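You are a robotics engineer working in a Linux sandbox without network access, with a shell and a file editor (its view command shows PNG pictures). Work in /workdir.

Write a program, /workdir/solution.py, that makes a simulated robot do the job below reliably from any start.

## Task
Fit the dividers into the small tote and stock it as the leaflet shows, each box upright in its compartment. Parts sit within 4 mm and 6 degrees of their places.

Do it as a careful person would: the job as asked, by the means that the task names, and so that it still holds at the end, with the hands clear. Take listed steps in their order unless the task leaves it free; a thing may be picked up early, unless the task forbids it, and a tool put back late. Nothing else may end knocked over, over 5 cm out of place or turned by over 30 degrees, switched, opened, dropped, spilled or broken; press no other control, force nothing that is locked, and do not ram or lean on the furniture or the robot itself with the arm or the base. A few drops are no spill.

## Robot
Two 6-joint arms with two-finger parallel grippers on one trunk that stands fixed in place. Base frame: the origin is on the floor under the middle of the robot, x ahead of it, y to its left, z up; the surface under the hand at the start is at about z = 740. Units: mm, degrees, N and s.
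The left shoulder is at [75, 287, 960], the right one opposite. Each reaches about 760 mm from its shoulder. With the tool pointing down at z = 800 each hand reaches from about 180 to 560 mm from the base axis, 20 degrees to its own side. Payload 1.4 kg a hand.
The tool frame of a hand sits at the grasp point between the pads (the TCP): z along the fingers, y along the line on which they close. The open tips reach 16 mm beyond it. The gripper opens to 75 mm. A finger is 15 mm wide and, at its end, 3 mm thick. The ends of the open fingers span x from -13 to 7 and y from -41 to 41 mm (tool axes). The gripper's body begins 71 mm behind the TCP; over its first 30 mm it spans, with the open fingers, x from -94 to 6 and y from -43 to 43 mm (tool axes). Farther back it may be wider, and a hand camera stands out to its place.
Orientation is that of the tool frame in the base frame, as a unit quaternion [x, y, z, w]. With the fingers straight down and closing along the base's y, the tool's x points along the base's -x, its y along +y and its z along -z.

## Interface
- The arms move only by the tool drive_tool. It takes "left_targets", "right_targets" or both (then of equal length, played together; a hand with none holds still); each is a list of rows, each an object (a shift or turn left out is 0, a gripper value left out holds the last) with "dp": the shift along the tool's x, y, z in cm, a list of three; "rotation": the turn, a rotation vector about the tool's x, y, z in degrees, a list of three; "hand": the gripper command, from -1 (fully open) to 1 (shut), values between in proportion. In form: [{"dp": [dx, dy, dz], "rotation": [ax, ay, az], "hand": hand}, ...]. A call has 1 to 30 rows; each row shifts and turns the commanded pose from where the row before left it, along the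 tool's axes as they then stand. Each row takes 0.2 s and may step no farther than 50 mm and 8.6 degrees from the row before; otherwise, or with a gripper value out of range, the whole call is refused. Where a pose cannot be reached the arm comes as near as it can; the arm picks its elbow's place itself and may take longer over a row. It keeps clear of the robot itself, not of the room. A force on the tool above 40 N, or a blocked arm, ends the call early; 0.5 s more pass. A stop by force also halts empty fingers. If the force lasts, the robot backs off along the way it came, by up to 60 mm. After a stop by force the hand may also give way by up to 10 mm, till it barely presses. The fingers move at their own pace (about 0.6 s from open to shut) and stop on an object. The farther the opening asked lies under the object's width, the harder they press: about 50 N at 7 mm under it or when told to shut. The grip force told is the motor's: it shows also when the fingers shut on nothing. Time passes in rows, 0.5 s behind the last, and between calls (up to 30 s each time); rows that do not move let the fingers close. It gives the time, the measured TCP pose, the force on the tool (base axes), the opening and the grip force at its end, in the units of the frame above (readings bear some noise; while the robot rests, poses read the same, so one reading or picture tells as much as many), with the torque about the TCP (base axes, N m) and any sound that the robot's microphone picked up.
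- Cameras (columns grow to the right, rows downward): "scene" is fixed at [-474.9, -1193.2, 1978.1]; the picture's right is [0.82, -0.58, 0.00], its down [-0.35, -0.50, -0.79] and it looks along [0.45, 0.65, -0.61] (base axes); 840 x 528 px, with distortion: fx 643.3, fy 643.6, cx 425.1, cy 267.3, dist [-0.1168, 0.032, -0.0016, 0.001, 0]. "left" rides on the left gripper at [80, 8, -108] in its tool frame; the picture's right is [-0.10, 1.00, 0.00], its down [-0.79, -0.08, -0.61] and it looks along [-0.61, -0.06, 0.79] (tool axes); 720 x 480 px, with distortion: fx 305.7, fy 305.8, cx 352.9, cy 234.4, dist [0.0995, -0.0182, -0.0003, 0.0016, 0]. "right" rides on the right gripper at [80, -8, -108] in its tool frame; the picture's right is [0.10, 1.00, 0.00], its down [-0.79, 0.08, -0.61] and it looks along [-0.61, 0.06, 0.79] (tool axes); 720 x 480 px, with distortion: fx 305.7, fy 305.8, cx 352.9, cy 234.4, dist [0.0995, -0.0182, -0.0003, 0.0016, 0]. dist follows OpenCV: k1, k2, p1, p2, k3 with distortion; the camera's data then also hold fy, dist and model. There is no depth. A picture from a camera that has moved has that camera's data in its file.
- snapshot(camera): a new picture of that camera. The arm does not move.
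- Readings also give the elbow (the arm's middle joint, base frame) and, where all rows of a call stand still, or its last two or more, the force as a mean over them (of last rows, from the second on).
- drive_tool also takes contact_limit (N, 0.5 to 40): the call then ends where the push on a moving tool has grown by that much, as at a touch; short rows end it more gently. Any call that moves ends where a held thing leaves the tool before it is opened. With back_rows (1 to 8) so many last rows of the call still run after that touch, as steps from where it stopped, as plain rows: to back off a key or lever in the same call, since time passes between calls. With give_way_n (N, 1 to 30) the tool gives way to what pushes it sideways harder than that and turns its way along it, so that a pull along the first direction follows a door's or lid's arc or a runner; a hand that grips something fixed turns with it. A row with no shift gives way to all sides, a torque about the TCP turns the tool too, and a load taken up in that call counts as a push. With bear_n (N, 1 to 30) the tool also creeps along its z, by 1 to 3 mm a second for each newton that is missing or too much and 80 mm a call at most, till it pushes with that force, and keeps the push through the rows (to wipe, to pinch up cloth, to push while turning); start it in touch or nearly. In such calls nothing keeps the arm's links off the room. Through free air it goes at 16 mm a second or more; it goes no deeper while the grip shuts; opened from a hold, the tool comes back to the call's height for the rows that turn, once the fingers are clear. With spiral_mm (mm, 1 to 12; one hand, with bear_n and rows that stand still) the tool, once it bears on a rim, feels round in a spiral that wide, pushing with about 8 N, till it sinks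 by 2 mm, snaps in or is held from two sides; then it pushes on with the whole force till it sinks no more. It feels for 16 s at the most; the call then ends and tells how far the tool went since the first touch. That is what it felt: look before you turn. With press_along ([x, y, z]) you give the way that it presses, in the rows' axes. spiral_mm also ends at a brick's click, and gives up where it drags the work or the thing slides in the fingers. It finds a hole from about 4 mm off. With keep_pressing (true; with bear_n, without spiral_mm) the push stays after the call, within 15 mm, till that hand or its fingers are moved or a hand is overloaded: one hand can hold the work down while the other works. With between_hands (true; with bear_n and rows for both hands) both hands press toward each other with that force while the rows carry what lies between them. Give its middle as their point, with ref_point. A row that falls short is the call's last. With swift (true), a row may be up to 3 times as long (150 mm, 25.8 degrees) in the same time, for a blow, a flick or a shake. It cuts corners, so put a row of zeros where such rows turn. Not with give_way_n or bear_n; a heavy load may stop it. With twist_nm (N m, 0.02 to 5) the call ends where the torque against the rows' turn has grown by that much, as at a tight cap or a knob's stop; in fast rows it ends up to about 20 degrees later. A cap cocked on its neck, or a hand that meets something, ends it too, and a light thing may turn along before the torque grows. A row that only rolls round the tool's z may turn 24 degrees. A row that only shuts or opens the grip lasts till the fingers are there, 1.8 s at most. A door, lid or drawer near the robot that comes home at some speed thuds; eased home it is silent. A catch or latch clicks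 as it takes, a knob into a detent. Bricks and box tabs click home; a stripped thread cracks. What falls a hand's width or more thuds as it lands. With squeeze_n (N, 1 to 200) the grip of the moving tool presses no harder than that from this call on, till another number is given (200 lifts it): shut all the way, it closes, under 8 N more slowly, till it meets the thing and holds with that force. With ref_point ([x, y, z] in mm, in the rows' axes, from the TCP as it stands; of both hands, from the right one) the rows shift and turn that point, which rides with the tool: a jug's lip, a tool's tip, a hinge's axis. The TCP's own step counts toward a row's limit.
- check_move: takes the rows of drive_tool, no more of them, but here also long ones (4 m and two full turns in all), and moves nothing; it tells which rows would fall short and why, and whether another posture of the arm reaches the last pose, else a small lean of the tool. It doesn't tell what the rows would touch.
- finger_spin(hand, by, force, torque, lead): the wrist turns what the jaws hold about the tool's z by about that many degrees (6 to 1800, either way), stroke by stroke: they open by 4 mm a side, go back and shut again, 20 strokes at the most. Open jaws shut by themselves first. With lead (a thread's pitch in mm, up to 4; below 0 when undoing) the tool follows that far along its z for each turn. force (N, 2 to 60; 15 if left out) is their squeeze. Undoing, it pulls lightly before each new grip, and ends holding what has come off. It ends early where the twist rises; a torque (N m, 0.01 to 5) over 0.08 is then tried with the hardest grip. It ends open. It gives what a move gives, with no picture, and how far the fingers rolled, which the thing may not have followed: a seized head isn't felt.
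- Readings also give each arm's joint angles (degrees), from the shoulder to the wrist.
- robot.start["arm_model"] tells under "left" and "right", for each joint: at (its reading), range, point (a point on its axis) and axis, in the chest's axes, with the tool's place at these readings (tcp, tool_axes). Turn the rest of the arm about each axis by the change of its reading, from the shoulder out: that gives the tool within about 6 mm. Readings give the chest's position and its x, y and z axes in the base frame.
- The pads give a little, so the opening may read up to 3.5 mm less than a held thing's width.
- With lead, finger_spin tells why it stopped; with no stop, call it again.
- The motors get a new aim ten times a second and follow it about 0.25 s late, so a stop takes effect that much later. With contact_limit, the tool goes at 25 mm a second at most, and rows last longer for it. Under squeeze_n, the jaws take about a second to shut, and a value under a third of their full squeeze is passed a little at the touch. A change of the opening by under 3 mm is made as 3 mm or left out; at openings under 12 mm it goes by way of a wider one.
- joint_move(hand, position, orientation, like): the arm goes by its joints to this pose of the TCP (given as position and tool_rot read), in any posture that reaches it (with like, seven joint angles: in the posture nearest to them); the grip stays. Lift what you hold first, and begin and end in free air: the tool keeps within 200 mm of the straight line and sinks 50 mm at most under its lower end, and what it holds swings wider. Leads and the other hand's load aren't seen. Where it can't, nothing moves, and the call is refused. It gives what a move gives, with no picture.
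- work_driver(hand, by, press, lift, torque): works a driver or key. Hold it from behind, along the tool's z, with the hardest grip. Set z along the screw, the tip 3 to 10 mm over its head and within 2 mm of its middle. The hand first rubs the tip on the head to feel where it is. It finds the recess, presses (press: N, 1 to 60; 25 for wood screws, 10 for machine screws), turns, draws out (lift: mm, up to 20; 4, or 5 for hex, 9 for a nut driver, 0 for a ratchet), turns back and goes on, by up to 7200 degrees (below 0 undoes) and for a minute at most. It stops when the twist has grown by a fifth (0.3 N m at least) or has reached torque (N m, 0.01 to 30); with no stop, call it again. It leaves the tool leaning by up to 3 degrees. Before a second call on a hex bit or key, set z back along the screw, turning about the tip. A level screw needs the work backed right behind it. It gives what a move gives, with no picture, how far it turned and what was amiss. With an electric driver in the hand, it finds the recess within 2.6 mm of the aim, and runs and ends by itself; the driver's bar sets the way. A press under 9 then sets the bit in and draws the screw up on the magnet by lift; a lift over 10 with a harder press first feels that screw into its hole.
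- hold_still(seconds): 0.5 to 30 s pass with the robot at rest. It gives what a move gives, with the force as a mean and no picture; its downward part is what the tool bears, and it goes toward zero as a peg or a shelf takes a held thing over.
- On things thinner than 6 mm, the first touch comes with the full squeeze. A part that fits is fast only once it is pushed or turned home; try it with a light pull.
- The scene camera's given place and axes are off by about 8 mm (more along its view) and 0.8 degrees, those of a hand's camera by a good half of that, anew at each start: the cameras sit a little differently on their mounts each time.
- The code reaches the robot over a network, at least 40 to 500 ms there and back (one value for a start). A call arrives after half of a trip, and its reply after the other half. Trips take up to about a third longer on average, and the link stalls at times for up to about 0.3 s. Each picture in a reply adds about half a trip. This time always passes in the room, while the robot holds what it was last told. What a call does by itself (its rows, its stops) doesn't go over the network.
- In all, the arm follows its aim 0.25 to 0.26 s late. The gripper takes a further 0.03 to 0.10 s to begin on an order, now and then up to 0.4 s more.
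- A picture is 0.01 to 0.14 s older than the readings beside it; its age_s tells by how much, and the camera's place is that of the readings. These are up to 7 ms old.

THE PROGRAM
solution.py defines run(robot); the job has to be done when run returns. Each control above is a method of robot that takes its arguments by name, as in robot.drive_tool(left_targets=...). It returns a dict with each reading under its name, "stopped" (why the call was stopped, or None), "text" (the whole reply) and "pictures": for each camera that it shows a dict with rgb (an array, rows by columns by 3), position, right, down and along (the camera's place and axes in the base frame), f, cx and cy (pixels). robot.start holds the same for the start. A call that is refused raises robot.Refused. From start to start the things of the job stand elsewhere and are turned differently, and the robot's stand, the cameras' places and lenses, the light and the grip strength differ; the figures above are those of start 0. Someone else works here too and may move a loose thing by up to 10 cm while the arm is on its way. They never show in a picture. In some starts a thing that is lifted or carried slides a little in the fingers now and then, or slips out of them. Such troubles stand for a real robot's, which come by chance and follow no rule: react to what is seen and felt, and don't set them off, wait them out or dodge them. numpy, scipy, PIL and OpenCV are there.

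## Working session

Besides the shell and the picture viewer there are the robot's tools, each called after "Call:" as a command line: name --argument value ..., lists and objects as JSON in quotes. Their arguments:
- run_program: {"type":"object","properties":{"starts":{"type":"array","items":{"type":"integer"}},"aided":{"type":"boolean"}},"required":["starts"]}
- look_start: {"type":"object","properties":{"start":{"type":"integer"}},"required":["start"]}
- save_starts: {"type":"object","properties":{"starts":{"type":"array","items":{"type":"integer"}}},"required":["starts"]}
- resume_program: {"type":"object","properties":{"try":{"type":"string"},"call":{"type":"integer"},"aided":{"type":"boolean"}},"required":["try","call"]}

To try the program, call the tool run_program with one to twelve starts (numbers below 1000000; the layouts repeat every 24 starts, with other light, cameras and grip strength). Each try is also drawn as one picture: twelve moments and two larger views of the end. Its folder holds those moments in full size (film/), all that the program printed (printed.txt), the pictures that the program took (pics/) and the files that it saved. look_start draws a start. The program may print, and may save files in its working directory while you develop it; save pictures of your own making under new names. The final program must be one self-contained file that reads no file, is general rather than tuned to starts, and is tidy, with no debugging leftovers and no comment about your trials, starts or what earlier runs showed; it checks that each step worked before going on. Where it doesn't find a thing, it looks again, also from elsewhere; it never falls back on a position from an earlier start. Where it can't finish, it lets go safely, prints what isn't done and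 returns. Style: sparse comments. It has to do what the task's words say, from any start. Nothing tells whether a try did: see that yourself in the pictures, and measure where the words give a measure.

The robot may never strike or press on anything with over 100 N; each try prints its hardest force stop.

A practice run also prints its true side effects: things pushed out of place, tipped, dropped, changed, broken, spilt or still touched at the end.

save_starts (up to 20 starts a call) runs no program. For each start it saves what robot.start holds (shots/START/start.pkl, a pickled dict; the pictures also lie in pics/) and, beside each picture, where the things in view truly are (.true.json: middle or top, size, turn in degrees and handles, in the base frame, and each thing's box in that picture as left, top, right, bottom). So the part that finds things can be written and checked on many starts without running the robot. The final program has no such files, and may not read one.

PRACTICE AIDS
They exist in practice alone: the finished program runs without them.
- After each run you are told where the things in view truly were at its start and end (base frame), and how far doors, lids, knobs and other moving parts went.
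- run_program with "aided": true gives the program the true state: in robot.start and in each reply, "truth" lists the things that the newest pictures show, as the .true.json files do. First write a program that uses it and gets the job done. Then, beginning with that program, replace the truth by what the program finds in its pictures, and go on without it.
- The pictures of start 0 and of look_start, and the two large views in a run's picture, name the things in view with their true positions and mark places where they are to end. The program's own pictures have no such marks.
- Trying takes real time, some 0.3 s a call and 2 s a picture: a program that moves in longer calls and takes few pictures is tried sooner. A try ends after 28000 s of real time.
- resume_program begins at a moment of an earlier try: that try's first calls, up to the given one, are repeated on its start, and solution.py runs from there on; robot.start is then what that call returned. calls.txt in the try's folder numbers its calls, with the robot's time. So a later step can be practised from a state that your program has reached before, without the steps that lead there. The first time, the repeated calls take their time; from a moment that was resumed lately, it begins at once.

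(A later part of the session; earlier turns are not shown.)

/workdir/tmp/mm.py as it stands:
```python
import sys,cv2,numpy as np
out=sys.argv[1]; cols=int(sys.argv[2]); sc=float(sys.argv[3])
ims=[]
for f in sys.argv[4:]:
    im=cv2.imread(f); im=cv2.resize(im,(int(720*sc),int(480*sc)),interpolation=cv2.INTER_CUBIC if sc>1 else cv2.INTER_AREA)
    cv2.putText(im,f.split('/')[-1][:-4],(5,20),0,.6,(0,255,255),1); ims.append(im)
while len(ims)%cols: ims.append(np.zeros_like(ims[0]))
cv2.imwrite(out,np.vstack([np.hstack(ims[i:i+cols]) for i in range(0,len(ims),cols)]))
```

```bash
cd /workdir; ls runs/041_start266/pics | grep png | sed 's/.png//' | tr '\n' ' '; echo; awk '{printf "%s:%s:%s ", $1,$2,substr($4,1,2)}' runs/041_start266/calls.txt | cut -c1500-
```

```text
000_left 000_right 000_scene 007_right 010_right 013_right 016_right 020_left 024_left 027_left 029_left 033_right 037_right 040_right 044_right 047_right 050_right 054_right 057_left 062_left 063_right 066_left 067_right 071_left 072_right 074_left 075_right 081_left 082_right 085_left 086_right 088_left 089_right 093_left 094_right 096_left 097_right 103_left 104_right 108_right 109_left 116_left 118_left 122_left 124_left 128_left 131_left 134_left 136_right 141_right 142_left 146_right 147_left 149_right 150_left 152_right 153_left 156_right 157_left 159_right 160_left 162_right 163_left 167_right 168_left 170_right 171_left 173_right 174_left 177_right 178_left 180_right 181_left 185_left 186_right 192_left 194_left 196_left 205_left 208_left 210_left 215_left 217_left 220_left 223_left 226_right 230_right 231_left 234_right 235_left 239_right 240_left 243_right 244_left 247_right 248_left 252_right 253_left 256_right 257_left 259_right 260_left 262_right 263_left 266_right 267_left 269_left 272_left 274_right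 277_right 278_left 281_right 282_left 286_right 287_left 290_right 291_left 294_right 295_left 299_right 300_left 302_right 303_left 305_left 308_left 310_right 315_right 316_left 318_right 319_left 321_right 322_left 324_right 325_left 327_right 329_left 331_right 332_left 334_left 337_left 339_left 342_left 344_left 346_left 348_left 350_left 353_left 355_left 357_left 359_left 361_left 364_left 366_left 368_left 370_left 372_left 374_left 377_left 379_left 381_left 383_left 385_left 387_left 390_left 392_left 
.0:sn 127:399.3:sn 128:405.1:dr 129:405.2:sn 130:406.4:sn 131:411.8:dr 132:412.0:sn 133:413.4:sn 134:418.9:dr 135:423.8:dr 136:424.0:sn 137:425.2:sn 138:431.1:dr 139:431.2:sn 140:432.6:sn 141:439.1:dr 142:439.2:sn 143:440.5:sn 144:447.0:dr 145:447.1:sn 146:448.4:sn 147:454.7:dr 148:454.8:sn 149:456.1:sn 150:458.3:dr 151:459.8:dr 152:461.1:dr 153:461.2:sn 154:461.9:sn 155:480.4:dr 156:481.5:dr 157:486.9:dr 158:487.8:jo 159:488.0:sn 160:494.7:dr 161:494.8:sn 162:501.4:dr 163:501.6:sn 164:503.9:dr 165:510.6:dr 166:511.8:dr 167:516.7:dr 168:518.0:dr 169:519.5:dr 170:520.9:dr 171:521.1:sn 172:525.5:dr 173:527.7:dr 174:527.8:sn 175:534.0:dr 176:534.2:sn 177:540.2:dr 178:545.1:dr 179:550.0:dr 180:550.1:sn 181:556.5:dr 182:556.7:sn 183:559.2:dr 184:561.1:dr 185:561.2:sn 186:567.6:dr 187:568.5:jo 188:568.6:sn 189:573.8:dr 190:573.9:sn 191:580.4:dr 192:585.3:dr 193:590.2:dr 194:590.4:sn 195:591.5:sn 196:597.6:dr 197:602.5:dr 198:602.6:sn 199:603.7:sn 200:609.8:dr 201:614.8:dr 202:614.9:sn 203:616.1:sn 204:622.2:dr 205:627.0:dr 206:627.2:sn 207:628.4:sn 208:634.6:dr 209:639.5:dr 210:639.6:sn 211:640.8:sn 212:647.4:dr 213:652.3:dr 214:652.4:sn 215:653.6:sn 216:659.9:dr 217:664.8:dr 218:665.0:sn 219:666.1:sn 220:673.2:dr 221:673.4:sn 222:674.6:sn 223:681.3:dr 224:681.4:sn 225:682.5:sn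 226:689.4:dr 227:689.6:sn 228:690.6:sn 229:693.8:dr 230:693.9:sn 231:695.6:dr 232:696.5:jo 233:696.7:sn 234:699.4:dr 235:699.5:sn 236:706.4:dr 237:711.3:dr 238:711.4:sn 239:712.9:sn 240:719.5:dr 241:719.7:sn 242:721.2:sn 243:727.7:dr 244:732.7:dr 245:737.6:dr 246:737.8:sn 247:739.2:sn 248:745.3:dr 249:750.2:dr 250:750.4:sn 251:751.7:sn 252:758.6:dr 253:758.7:sn 254:760.2:sn 255:767.0:dr 256:771.9:dr 257:776.8:dr 258:776.9:sn 259:778.4:sn 260:785.4:dr 261:785.6:sn 262:787.0:sn 263:790.5:dr 264:790.7:sn 265:792.3:dr 266:793.2:jo 267:793.4:sn 268:796.1:dr 269:796.2:sn 270:802.7:dr 271:807.6:dr 272:812.6:dr 273:812.7:sn 274:813.9:sn 275:820.6:dr 276:820.8:sn 277:822.0:sn 278:828.4:dr 279:828.5:sn 280:829.7:sn 281:836.8:dr 282:837.0:sn 283:838.2:sn 284:844.9:dr 285:845.1:sn 286:846.3:sn 287:853.3:dr 288:853.4:sn 289:854.5:sn 290:857.8:dr 291:858.0:sn 292:862.4:dr 293:872.1:dr 294:872.3:sn 295:882.8:dr 296:882.9:sn 297:893.6:dr 298:893.8:sn 299:904.5:dr 300:904.6:sn 301:915.1:dr 302:915.3:sn 303:925.0:dr 304:925.2:sn 305:935.6:dr 306:935.7:sn 307:946.1:dr 308:946.3:sn 309:956.4:dr 310:956.5:sn 311:967.6:dr 312:967.8:sn 313:978.7:dr 314:978.9:sn 315:990.0:dr 316:990.1:sn 317:1000.7:dr 318:1000.8:sn 319:1011.2:dr 320:1011.4:sn 321:1021.8:dr 322:1021.9:sn 323:1031.5:dr 324:1031.7:sn 325:1041.3:dr 326:1041.5:sn 327:1052.0:dr 328:1052.1:sn 329:1062.5:dr 330:1062.7:sn 331:1072.8:dr 332:1073.0:sn 333:1083.0:dr 334:1083.2:sn 335:1093.1:dr 336:1093.3:sn 337:1103.3:dr 338:1103.4:sn 339:1113.3:dr 340:1113.5:sn 341:1123.3:dr 342:1123.4:sn 343:1133.4:dr 344:1133.5:sn 345:1148.5:dr 346:1149.8:dr 347:1150.7:jo 348:1152.1:dr 349:1153.4:dr 350:1157.5:dr 
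```

View /workdir/runs/041_start266/film.png

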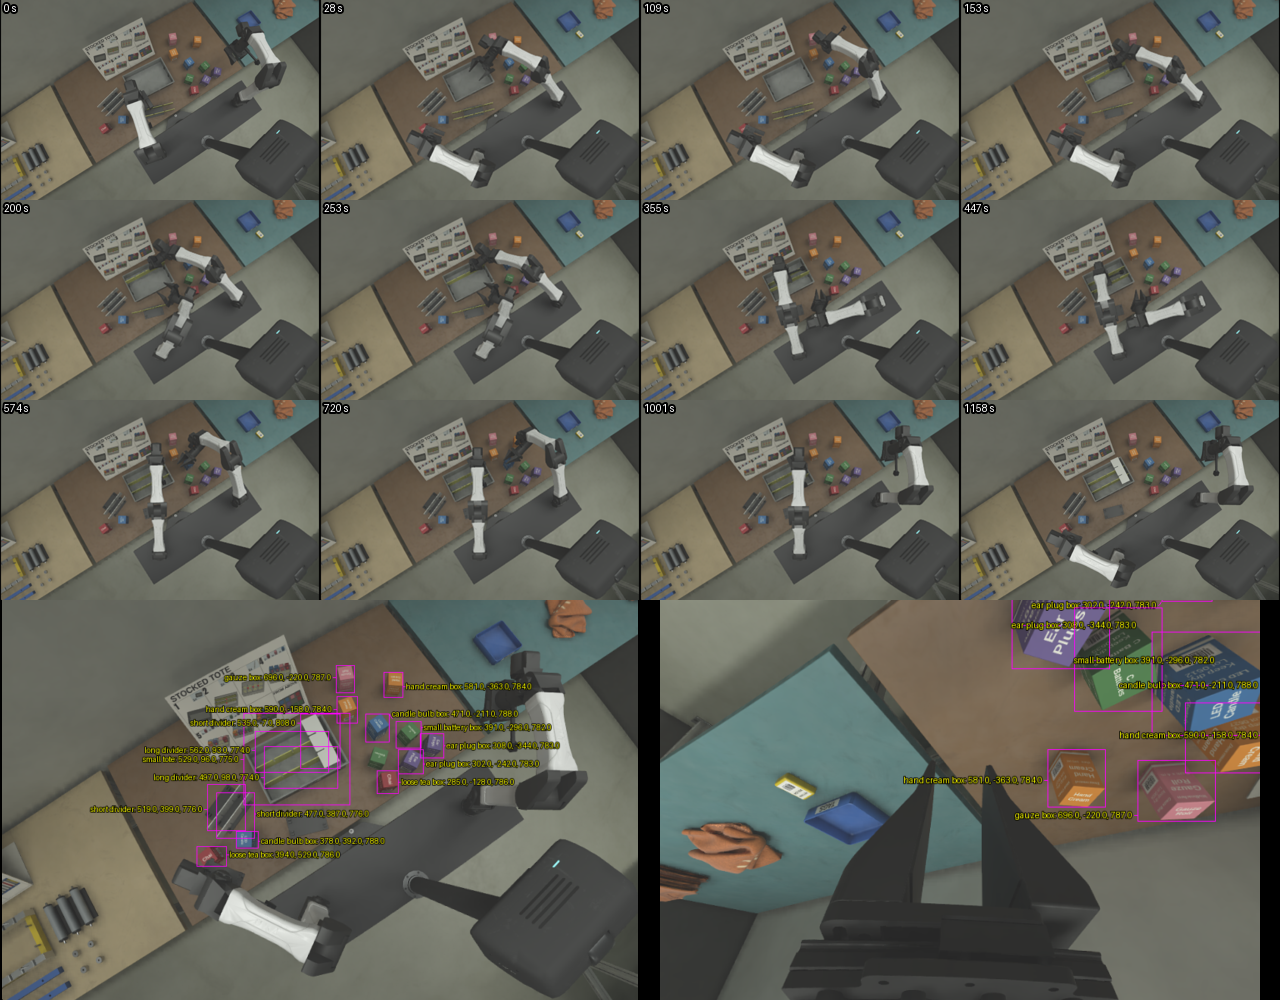

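Call:
save_starts --starts '[266]'

```text
shots/266: start.pkl, pics/000_scene.true.json, pics/000_right.true.json, pics/000_left.true.json
```

```bash
cd /workdir; md5sum solution.py src/final_v17.py; python tmp/mm.py tmp/m.png 3 0.75 runs/041_start266/pics/{217_left,223_left,230_right,240_left,253_left,256_right,260_left,263_left,266_right,267_left,331_right,332_left}.png
```

```text
f0dc812ad376c4f7abd888e6db116d4f  solution.py
f0dc812ad376c4f7abd888e6db116d4f  src/final_v17.py
```

View /workdir/tmp/m.png

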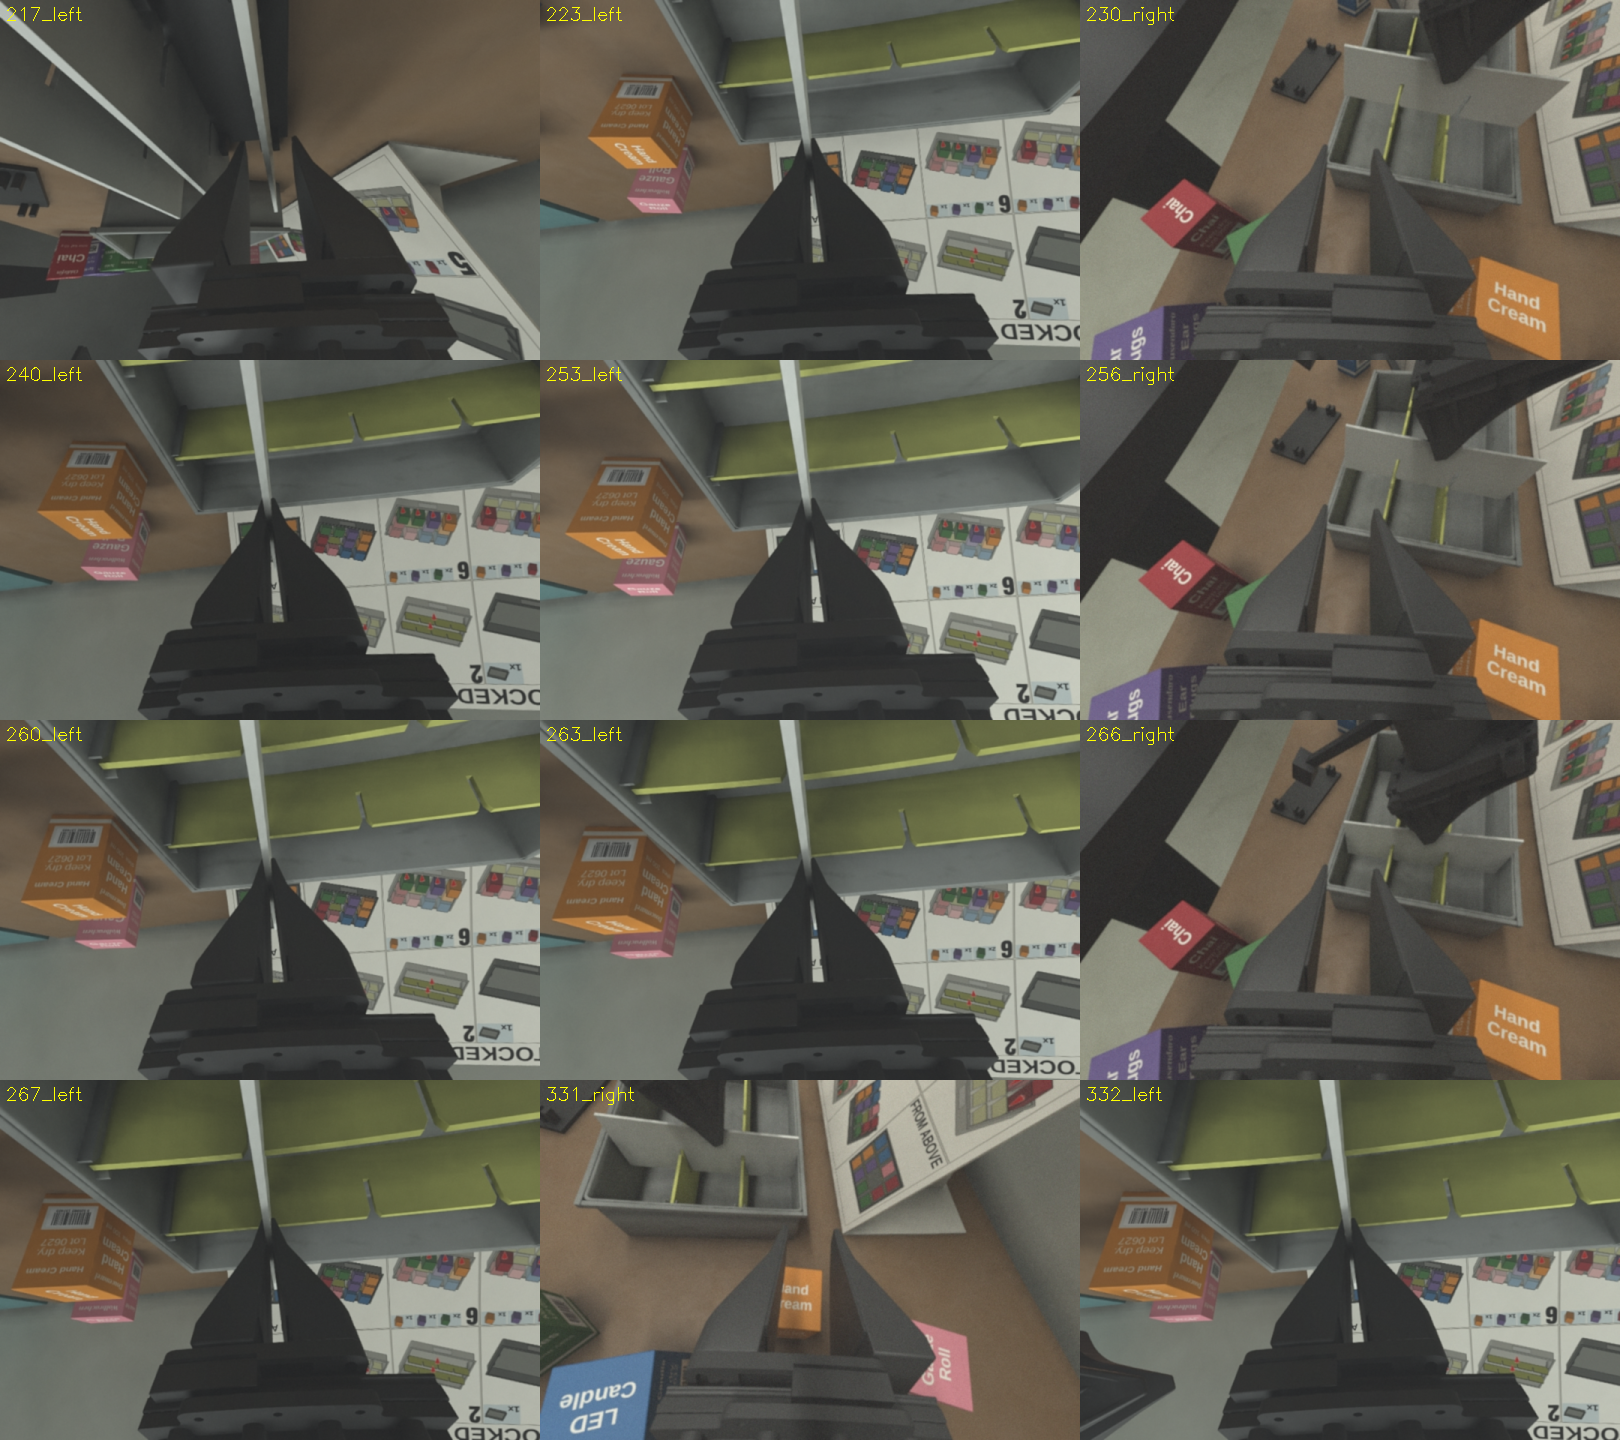

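```bash
cd /workdir; md5sum solution.py src/final_v17.py; ls mod; wc -l mod/*; cat mod/j_do.py
```

```text
f0dc812ad376c4f7abd888e6db116d4f  solution.py
f0dc812ad376c4f7abd888e6db116d4f  src/final_v17.py
a_geom.py
b_kin.py
c_shapes.py
d_view.py
e_model.py
f_world.py
g_arm.py
h_job.py
i_plan.py
j_do.py
z_debug.py
    86 mod/a_geom.py
    82 mod/b_kin.py
   150 mod/c_shapes.py
   133 mod/d_view.py
   219 mod/e_model.py
   680 mod/f_world.py
   178 mod/g_arm.py
   130 mod/h_job.py
   280 mod/i_plan.py
   499 mod/j_do.py
   102 mod/z_debug.py
  2539 total
# ---------------------------------------------------------------- handling

RIM = 35 - FLOOR


class Handler(Planner):
    def steer(self, arm, target, error, tries, watchers=(), leash=10, free=True):
        """Corrects the tool toward target() until the pictures put error() at 1 or less; False if it stays far off."""
        def astray():
            return norm((target() - arm.pose())[:3, 3]) > leash

        for _ in range(tries):
            for _ in range(2):
                if error() > 0.8 and not astray():
                    arm.settle(target(), free)
            for watcher in (*watchers, arm):
                self.look(watcher)
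            note("steer", round(error(), 2), to_twist(inverse(target()) @ arm.pose()))
            if error() <= 1 or astray():
                break
        return error() < 2.5 and not astray()

    def widest(self, arm, thing, T, tool):
        """The widest opening that leaves the fingers some room beside the thing at T, and that room."""
        openings = openings_for(thing.kind, inverse(T) @ tool)
        rooms = arm.clearance([arm.reach(tool)] * len(openings), self.obstacles(but=[thing]), openings,
                              between=thing.solids(T))
        return openings[np.argmax(np.minimum(rooms, 4) > min(rooms.max(), 4) - 0.3)], rooms.max()

    @staticmethod
    def grips(arm, thing):
        """Whether the fingers press on something as wide as the thing."""
        facing = abs(arm.pose()[:3, 1] @ thing.pose()[:3, :3])
        width = 2 * thing.shape.half[np.argmax(facing)]
        widest = 2 * thing.shape.half @ facing if thing.kind in BOXES else width
        return arm.grip_force > 2 and (width - 5 < arm.opening < widest + 3 if width > 10 else 0.8 < arm.opening < 3.2)

    def holding(self, arm):
        return arm.held is not None and self.grips(arm, arm.held)

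    def approach(self, arm, thing, grasp):
        """Brings the open fingers round a thing."""
        kind, planned = thing.kind, thing.stance()

        def target(off=0):
            strayed = norm(to_twist(inverse(planned) @ thing.stance()))
            if thing not in self.world.of_kind(kind) or strayed > (25 if thing.held else 8):
                raise Mishap(f"the {thing.name} is not where it was")
            return pose(off * way_out(thing.stance() @ grasp)) @ thing.stance() @ grasp

        def error():
            return max(abs(to_twist(inverse(target()) @ arm.pose())) / (3, 1.8, 2.5, 1.2, 1.5, 1.2))

        arm.set_opening(self.widest(arm, thing, thing.pose(), target())[0])
        tool = target()
        self.setbacks.append((arm, tool))  # until the hand has got there
        self.travel(arm, arm.reach(arm.raised(tool, max(CRUISE - tool[2, 3], 45) + 20 * thing.held, way_out(tool))))
        if not self.find(arm, thing):
            if not thing.held:
                self.world.lose(thing)
            raise Mishap(f"the {thing.name} is not seen at its place")
        self.setbacks.pop()
        if self.widest(arm, thing, thing.pose(), target())[1] < -1 - 4 * thing.fallen:
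            raise Mishap(f"there is no room to take the {thing.name}")
        arm.glide(target(28))
        self.look(arm)
        arm.glide(target())
        if not self.steer(arm, target, error, 3, leash=12):
            self.setbacks.append((arm, target()))
            raise Mishap(f"the fingers do not get round the {thing.name}")

    def grip(self, arm, thing, grasp):
        self.approach(arm, thing, grasp)
        seen = inverse(arm.pose()) @ thing.pose()
        arm.set_opening(0, squeeze_n=20 if arm.opening > 50 else 200)
        note("grip", arm.opening)
        if not self.grips(arm, thing):
            self.setbacks.append((arm, arm.pose()))
            raise Mishap(f"the {thing.name} is not in the grip")
        self.world.take_up(arm, thing, seen)

    def check_hold(self, arm):
        """Finds in pictures how the load sits in the fingers; the other hand's camera helps out if need be."""
        thing = arm.held
        if arm.askew > 2 and arm.opening < 52.8:
            self.world.square_up(arm, thing.local())
        for slack, helped in (((1.5, 1.5, 0.15), False), ((3, 3, 0.3), False), ((0, 0), True), ((8, 8, 0.5), True)):
            if not self.holding(arm):
                break
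            thing.loosen(thing.leeway(*slack))
            arm.doubt(0.5 * (slack[0] > 3))
            seen = thing in (self.inspect(thing.corners(), [arm.partner]) if helped else self.look(arm))
            note("hold", arm.opening, to_twist(inverse(thing.local())), helped)
            if helped:
                self.park(arm.partner)
            if seen:
                return
        raise Mishap(f"the {thing.name} has slipped")

    def check_tote(self, arm):
        """Makes sure of the tote before a load goes down into it."""
        if not self.in_view(self.world.tote):
            before, seen = self.world.tote.pose(), self.inspect_tote(arm.partner)
            note("CHECK tote", self.world.tote in seen)
            self.park(arm.partner)
            if self.world.tote not in seen or norm(to_twist(inverse(before) @ self.world.tote.pose())) > 6:
                raise Mishap("the tote is not where it was")

    @staticmethod
    def lift_clear(arm):
        """Lifts the load until it clears everything that stands on the table."""
        arm.lift(max(TABLE + 112 - arm.held.corners()[:, 2].min(), 0))

    def hoist(self, arm):
        self.lift_clear(arm)
        self.check_hold(arm)

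    def let_go(self, arm, T):
        opening = self.widest(arm, arm.held, T, arm.pose())[0]
        self.world.set_free(arm, T)
        arm.set_opening(opening)
        arm.withdraw()
        self.look(arm)

    def facing(self, arm, goal):
        """The like turn of a goal that suits the arm's present hold best, or None."""
        thing = arm.held
        cost = self.strain(arm, thing, goal, inverse(thing.local())[None], 80, least=-2)[0]
        return goal @ turns_of(thing.kind)[np.argmin(cost)] if cost.min() < np.inf else None

    def follower(self, goal):
        """A function that gives the goal, which moves with the tote if it lies in it."""
        local = inverse(self.world.tote.pose()) @ goal
        return (lambda: self.world.tote.pose() @ local) if self.world.over_tote(goal[:3, 3]) else (lambda: goal)

    def set_box(self, arm, goal, from_above=True):
        box, place = arm.held, self.follower(goal)

        def tool(rise):
            return shift(z=rise) @ place() @ inverse(box.local())

        def miss(rise):
            """The twist from the place to the box, along the table's axes."""
            middle = pose(place()[:3, 3])
            return to_twist(inverse(shift(z=rise) @ middle) @ box.pose() @ inverse(place()) @ middle)

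        def stage(rise, tolerance, tries, speed, leash=10):
            arm.glide(tool(rise), speed)
            box.loosen(box.leeway(0.4, 0.4, 0.04))
            if not self.steer(arm, lambda: tool(rise), lambda: max(abs(miss(rise)) / tolerance), tries, leash=leash):
                raise Mishap(f"the {box.name} does not go down to its place")

        if from_above:
            hover = arm.raised(tool(RIM + 14), 32)
            self.travel(arm, arm.reach(hover))
            arm.settle(hover)
            self.check_hold(arm)
            if self.world.over_tote(goal[:3, 3]):
                self.check_tote(arm)
            stage(RIM + 7, (2, 2, 3, 1.5, 1.5, 2), 4, 15, leash=25)
            if self.world.over_tote(goal[:3, 3]):
                self.check_tote(arm)
            stage(RIM - 18, (2.5, 2.5, 4, 1.5, 1.5, 2), 2, 6)
        stage(3.5, (1, 1.2, 2, 1, 1, 1.5), 4, 12)
        note("down", miss(0))
        self.let_go(arm, pose(place()[:3, 3]) @ from_twist(miss(0) * ON_TABLE) @ pose(rotation=place()[:3, :3]))
        note("SET", misfit(box.kind, box.pose(), place()))

    def watch(self, arm, place):
        """Brings the other hand's camera to where it sees both ends of the divider and of its place."""
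        divider, watcher = arm.held, arm.partner
        half = divider.shape.half[0]
        marks = apply(place, np.vstack([grid((-half, half), [0], RIM + np.array([-22, 8, 38])),
                                        grid((-half - 6, half + 6), (-25, 25), [38])]))

        def worth(eyes, visible):
            sight = eyes - marks.mean(0)
            return visible.mean(1) ** 6 * (1 - norm(sight) / 800) * (0.4 + abs(sight @ place[:3, 1]) / norm(sight))

        sweep = np.vstack([arm.bulk(), arm.bulk(arm.reach(place @ inverse(divider.local())))])
        self.travel(watcher, self.viewpoint(watcher, marks, worth, (150, 380), sweep, 8000)[0])
        divider.loosen(divider.leeway(1, 1, 0.15))
        if not self.find(watcher, divider):
            raise Mishap(f"the {divider.name} is not seen over the tote")

    def insert(self, arm, goal):
        """Tips one end of a divider in, slides it to the wall, levels it and lowers it home."""
        divider, watcher, place = arm.held, arm.partner, self.follower(goal)
        half, tip = divider.shape.half[0], 7 if divider.kind == "long" else 11
        above = (RIM + 5 + tip, tip, -2)

        def tipped(end, rise, dip=0, slide=0):
            return place() @ shift(end * slide, 0, rise - 30) @ turn(Y, end * np.degrees(dip / half)) @ shift(z=30)

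        def ease(end):
            outward = end * place()[:3, 0] @ unit(place()[:3, 3] - arm.stand.anchor[:3, 3])
            return min(joint_margin(arm.joints_for(tipped(end, *above) @ inverse(divider.local()))), 8) + 2 * outward

        low = max((-1, 1), key=ease)

        def tool(*where):
            return tipped(low, *where) @ inverse(divider.local())

        def ends(*where):
            """Where the two bottom corners are from their places, the low one first."""
            corners = np.array([[low * half, 0, -30], [-low * half, 0, -30]])
            misses = apply(divider.pose(), corners) - apply(tipped(low, *where), corners)
            return misses @ place()[:3, :3] * [low, 1, 1]

        def go(*where, free=False):
            arm.glide(tool(*where), 8, free=free)
            self.world.jostle()
            divider.loosen((0.4, 0.2, 0.4, 0.2, 0.4, 0.1))

        def stage(where, tolerance, tries, free=False):
            go(*where, free=free)
            arrived = self.steer(arm, lambda: tool(*where), lambda: (abs(ends(*where)) / tolerance).max(),
                                 tries, [watcher], 25 if free else 11, free)
            note("ends", where, ends(*where).ravel())
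            if not arrived or not self.in_view(self.world.tote):
                raise Mishap(f"the {divider.name} does not go into its slots")

        self.travel(arm, arm.reach(arm.raised(tool(*above), 18)))
        self.check_hold(arm)
        self.check_tote(arm)
        self.watch(arm, place())
        stage(above, (1.2, 1.5, 2.5), 5, free=True)
        for press in (2.5, 4, 6):
            stage((RIM + 1, tip, -2), (1.8, 2, 3), 2)
            stage((RIM + 1, tip, 0.5), (1.5, 1.5, 2.5), 2)
            go(RIM - 12, 0, press)
            self.look(watcher)
            self.look(arm)
            note("level", press, ends(RIM - 12).ravel())
            if ends(RIM - 12)[:, 2].max() < 6:
                break
            go(RIM + 3, tip)
        else:
            raise Mishap(f"the {divider.name} stays on the rim")
        stage((36, 0, 0), (4, 1.5, 4), 2)
        stage((12, 0, 0), (4, 3, 4), 2)
        stage((-2, 0, 0), (4, 3, 3.5), 2)
        note("home", ends(0).ravel())
        self.let_go(arm, divider.pose())
        self.look(watcher)
        note("SEATED", ends(0).ravel())

    def hand_over(self, giver, goal):
        """Passes a divider to the other arm, and returns that."""
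        divider, taker = giver.held, giver.partner
        self.park(taker)
        offer, grasp = self.plan_handover(giver, goal)
        note("HANDOVER", offer, to_twist(grasp))
        self.travel(giver, offer)
        self.check_hold(giver)
        self.grip(taker, divider, grasp)
        giver.set_opening(min(giver.opening + 24, 75))
        giver.withdraw()
        self.park(giver)
        return taker

    def drag(self, move):
        """Moves a stand over the table by one of its dividers."""
        arm, divider, start = move.arm, move.thing, move.thing.stance()
        riders = [thing for thing in self.world.in_stand(divider.kind) if thing is not divider]
        self.take(move)
        before = divider.pose()
        try:
            goal = move.goal @ inverse(start) @ arm.pose()
            arm.glide(goal, 4)
            arm.settle(goal)
        finally:
            twist = to_twist(inverse(start) @ divider.pose() @ inverse(before) @ start) * ON_TABLE
            D = start @ from_twist(twist) @ inverse(start)
            note("dragged", twist, to_twist(inverse(start) @ move.goal))
            for rider in riders:
                rider.attach(None, D @ rider.pose(), (3, 3, 0.1, 0.05, 0.05, 3))
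            place, half = self.world.stands[divider.kind]
            self.world.stands[divider.kind] = D @ place, half
            self.let_go(arm, D @ start)

    def take(self, move):
        self.park(move.arm.partner)
        self.grip(move.arm, move.thing, move.grasp)

    def nudge(self, move):
        """Sets a box right within its compartment."""
        self.take(move)
        self.set_box(move.arm, nearest_turn(move.thing.kind, move.thing.pose(), move.goal), from_above=False)

    def deliver(self, thing, place, handover=False):
        """Brings a held thing to place(), with a few tries."""
        for tries_left in (2, 1, 0):
            try:
                self.hoist(thing.parent)
                for _ in range(3 * (thing.kind in DIVIDERS)):
                    if handover or self.facing(thing.parent, place()) is None:
                        self.hoist(self.hand_over(thing.parent, place()))
                        handover = False
                goal = self.facing(thing.parent, place())
                if goal is None:
                    raise Mishap(f"the {thing.name} cannot be brought to its place in this hold")
                return (self.set_box if thing.kind in BOXES else self.insert)(thing.parent, goal)
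            except Mishap:
                note("RETRY", _tb.format_exc().splitlines()[-1])
                if not (tries_left and thing.held and self.holding(thing.parent)):
                    raise
                self.clear(thing.parent.partner)

    def carry(self, move):
        self.errand = self.follower(move.goal)
        self.take(move)
        self.deliver(move.thing, self.errand, move.handover)

    def resting_place(self, arm):
        """A free spot of the table on which the held box can be set."""
        box, near = arm.held, arm.pose()[:2, 3] * [0.7, 1]
        for spot in (*self.free_spots(box, near), *self.free_spots(box, near, lying=True)):
            goal = self.facing(arm, spot)
            if goal is not None:
                return goal
        raise Mishap(f"there is no place to put the {box.name} down")

    def put_down(self, arm):
        """Sets a box that could not be delivered on the table; roughly, if its hold stays in doubt."""
        box, goal = arm.held, self.resting_place(arm)
        try:
            self.deliver(box, lambda: goal)
        except Mishap:
            if not self.holding(arm):
                raise
            self.lift_clear(arm)
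            self.focus = goal = self.resting_place(arm)
            tool = shift(z=5) @ goal @ inverse(box.local())
            self.travel(arm, arm.reach(arm.raised(tool, 100)))
            arm.glide(tool, 6, free=False)
            self.let_go(arm, goal)
            self.world.lose(box)

    def clear(self, arm):
        """Opens a hand that bears no load, and takes it away from what it touched."""
        if arm.grip_force > 2:
            arm.set_opening(min(arm.opening + 16, 75))
        load = arm.partner.held
        if arm.pose()[2, 3] < CRUISE or load and gap(arm.pose()[:3, 3], load.solids()) < 30:
            arm.withdraw()


# ---------------------------------------------------------------- the job

class Job(Handler):
    def __init__(self, robot):
        super().__init__(robot)
        self.drags, self.corrections, self.studied = collections.Counter(), collections.Counter(), set()
        self.inspected, self.focus = False, None

    def note_stands(self):
        for kind in DIVIDERS:
            poses = np.array([divider.stance() for divider in self.world.in_stand(kind)])
            if len(poses) == COUNTS[kind]:
                self.world.stands[kind] = (pose([*poses[:, :2, 3].mean(0), TABLE + 11], poses[0, :3, :3]),
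                                           np.array([68, 22 * len(poses) - 8, 11]))

    def well_placed(self, slot, limit=2.1):
        thing = self.occupant(slot)
        if thing is None:
            return False
        twist = misfit(thing.kind, thing.pose(), self.place_of(slot))
        if thing.kind in BOXES:
            return norm(twist[:3]) < limit and norm(twist[3:]) < 1.5 * limit
        return abs(twist[1]) < max(limit, 3.2) and twist[2] + abs(np.radians(twist[4])) * thing.shape.half[0] < 4

    def correct(self, slot):
        """Sets right what stands askew in a slot; False if there is nothing to do or it has been tried enough."""
        thing = self.occupant(slot)
        if thing is None or self.well_placed(slot) or self.corrections[thing] >= 3:
            return False
        self.corrections[thing] += 0.25
        for arm in sorted(self.arms, key=lambda arm: arm.sign * thing.pose()[1, 3]):
            self.park(arm.partner)
            self.inspect(apply(thing.pose(), thing.shape.half * CORNERS[1::2] * [1, 1, 1.1]), [arm])
            if thing is not self.occupant(slot) or self.well_placed(slot):
                return True
        self.corrections[thing] += 0.75
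        self.focus, move = thing.pose(), self.best_move(thing, self.place_of(slot), {})
        note("CORRECT", thing.kind, move.cost, misfit(thing.kind, thing.pose(), move.goal))
        if move.arm:
            (self.nudge if thing.kind in BOXES else self.carry)(move)
        return True

    def fill(self, slots):
        kind = slots[0][0]
        move = self.plan_drag(kind, slots) if kind in self.world.stands and self.drags[kind] < 3 else NO_MOVE
        if move.arm and move.thing.kind == kind:
            note("DRAG", kind, move.arm.side, move.cost, to_twist(move.grasp), move.goal[:3, 3])
            self.focus = move.thing.pose()
            self.drag(move)
            self.drags[kind] += 1
            return
        move = move if move.arm else self.plan(slots)
        if not move.arm:
            wanted = [thing for thing in self.loose() if thing.kind in dict(slots)]
            self.focus = RNG.choice([self.world.tote, *wanted]).pose()
            raise Mishap(f"no way is found to bring the next {name_of(kind)} to its place")
        note("MOVE", move.thing.kind, move.arm.side, move.cost, to_twist(move.grasp), to_twist(move.thing.pose()), move.goal[:3, 3], move.handover)
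        self.focus = move.thing.pose()
        self.carry(move)

    def study(self, thing):
        """Looks at a fallen thing from several sides, to learn how it lies and which end is its top."""
        self.studied.add(thing)
        for look in range(4):
            if thing in self.world.things and (look < 1 or thing.top_proof < 8):
                self.inspect(thing.corners())

    def advance(self):
        """Does the next thing; False when nothing is left to do."""
        if self.world.missing() or not self.world.surveyed:
            self.survey()
            if self.world.missing():
                raise Mishap("not found: " + ", ".join(map(name_of, self.world.missing())))
        for thing in self.world.things:
            if thing.fallen and thing not in self.studied:
                self.study(thing)
                return True
        self.note_stands()
        for step in STEPS:
            empty = [slot for slot in step if not self.occupant(slot)]
            if not any(map(self.correct, step)):
                if not empty:
                    continue
                self.fill(empty)
            self.inspected = False
            return True
        if self.inspected:
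            return False
        for arm in self.arms:
            self.park(arm.partner)
            self.inspect_tote(arm)
        self.inspected = True
        return True

    def recover(self):
        """Empties the hands, takes them clear and looks at the place of the mishap."""
        for arm in self.arms:
            if arm.held and not self.holding(arm):
                self.focus = arm.held.pose()
                self.world.lose(arm.held)
                arm.held = None
                self.look(arm)
            if not arm.held:
                self.clear(arm)
        for arm in self.arms:
            if arm.held and arm.held.kind in BOXES:
                self.put_down(arm)
            elif arm.held:
                self.deliver(arm.held, self.errand, handover=True)
        if self.focus is not None:
            middle, self.focus = self.focus[:3, 3] * [1, 1, 0], None
            self.inspect(middle + grid((-90, 90), (-90, 90), [TABLE + 40]), ranges=(250, 400))

    def wind_up(self):
        """Lowers and lets go what is still held, and takes both arms clear."""
        for arm in sorted(self.arms, key=lambda arm: arm.held is not None):
            if self.holding(arm):
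                with contextlib.suppress(Mishap):
                    arm.glide(shift(z=TABLE + 1 - arm.held.corners()[:, 2].min()) @ arm.pose(), 5, contact_limit=10)
            arm.held = None
            with contextlib.suppress(Mishap):
                self.clear(arm)
                self.park(arm)

    def do(self):
        for arm in self.arms:
            self.world.see(arm, self.robot.start["pictures"][arm.side])
        troubled, patience, best = False, 10, 0
        while patience > 0:
            try:
                if troubled:
                    self.recover()
                troubled, patience = False, patience - 0.25
                if not self.advance():
                    break
                filled = sum(self.occupant(slot) is not None for slot in SLOTS)
                if filled > best:
                    patience, best = 10, filled
            except Exception as mishap:
                note("MISHAP", mishap, "" if isinstance(mishap, Mishap) else "BUG " + _tb.format_exc())
                print(mishap)
                troubled, patience = True, patience - 1
        self.wind_up()
        undone = [name_of(slot[0]) for slot in SLOTS if not (self.world.of_kind("tote") and self.well_placed(slot, 4))]
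        print("Not in place: " + ", ".join(undone) if undone else "The tote is divided and stocked.")


def run(robot):
    Job(robot).do()
```

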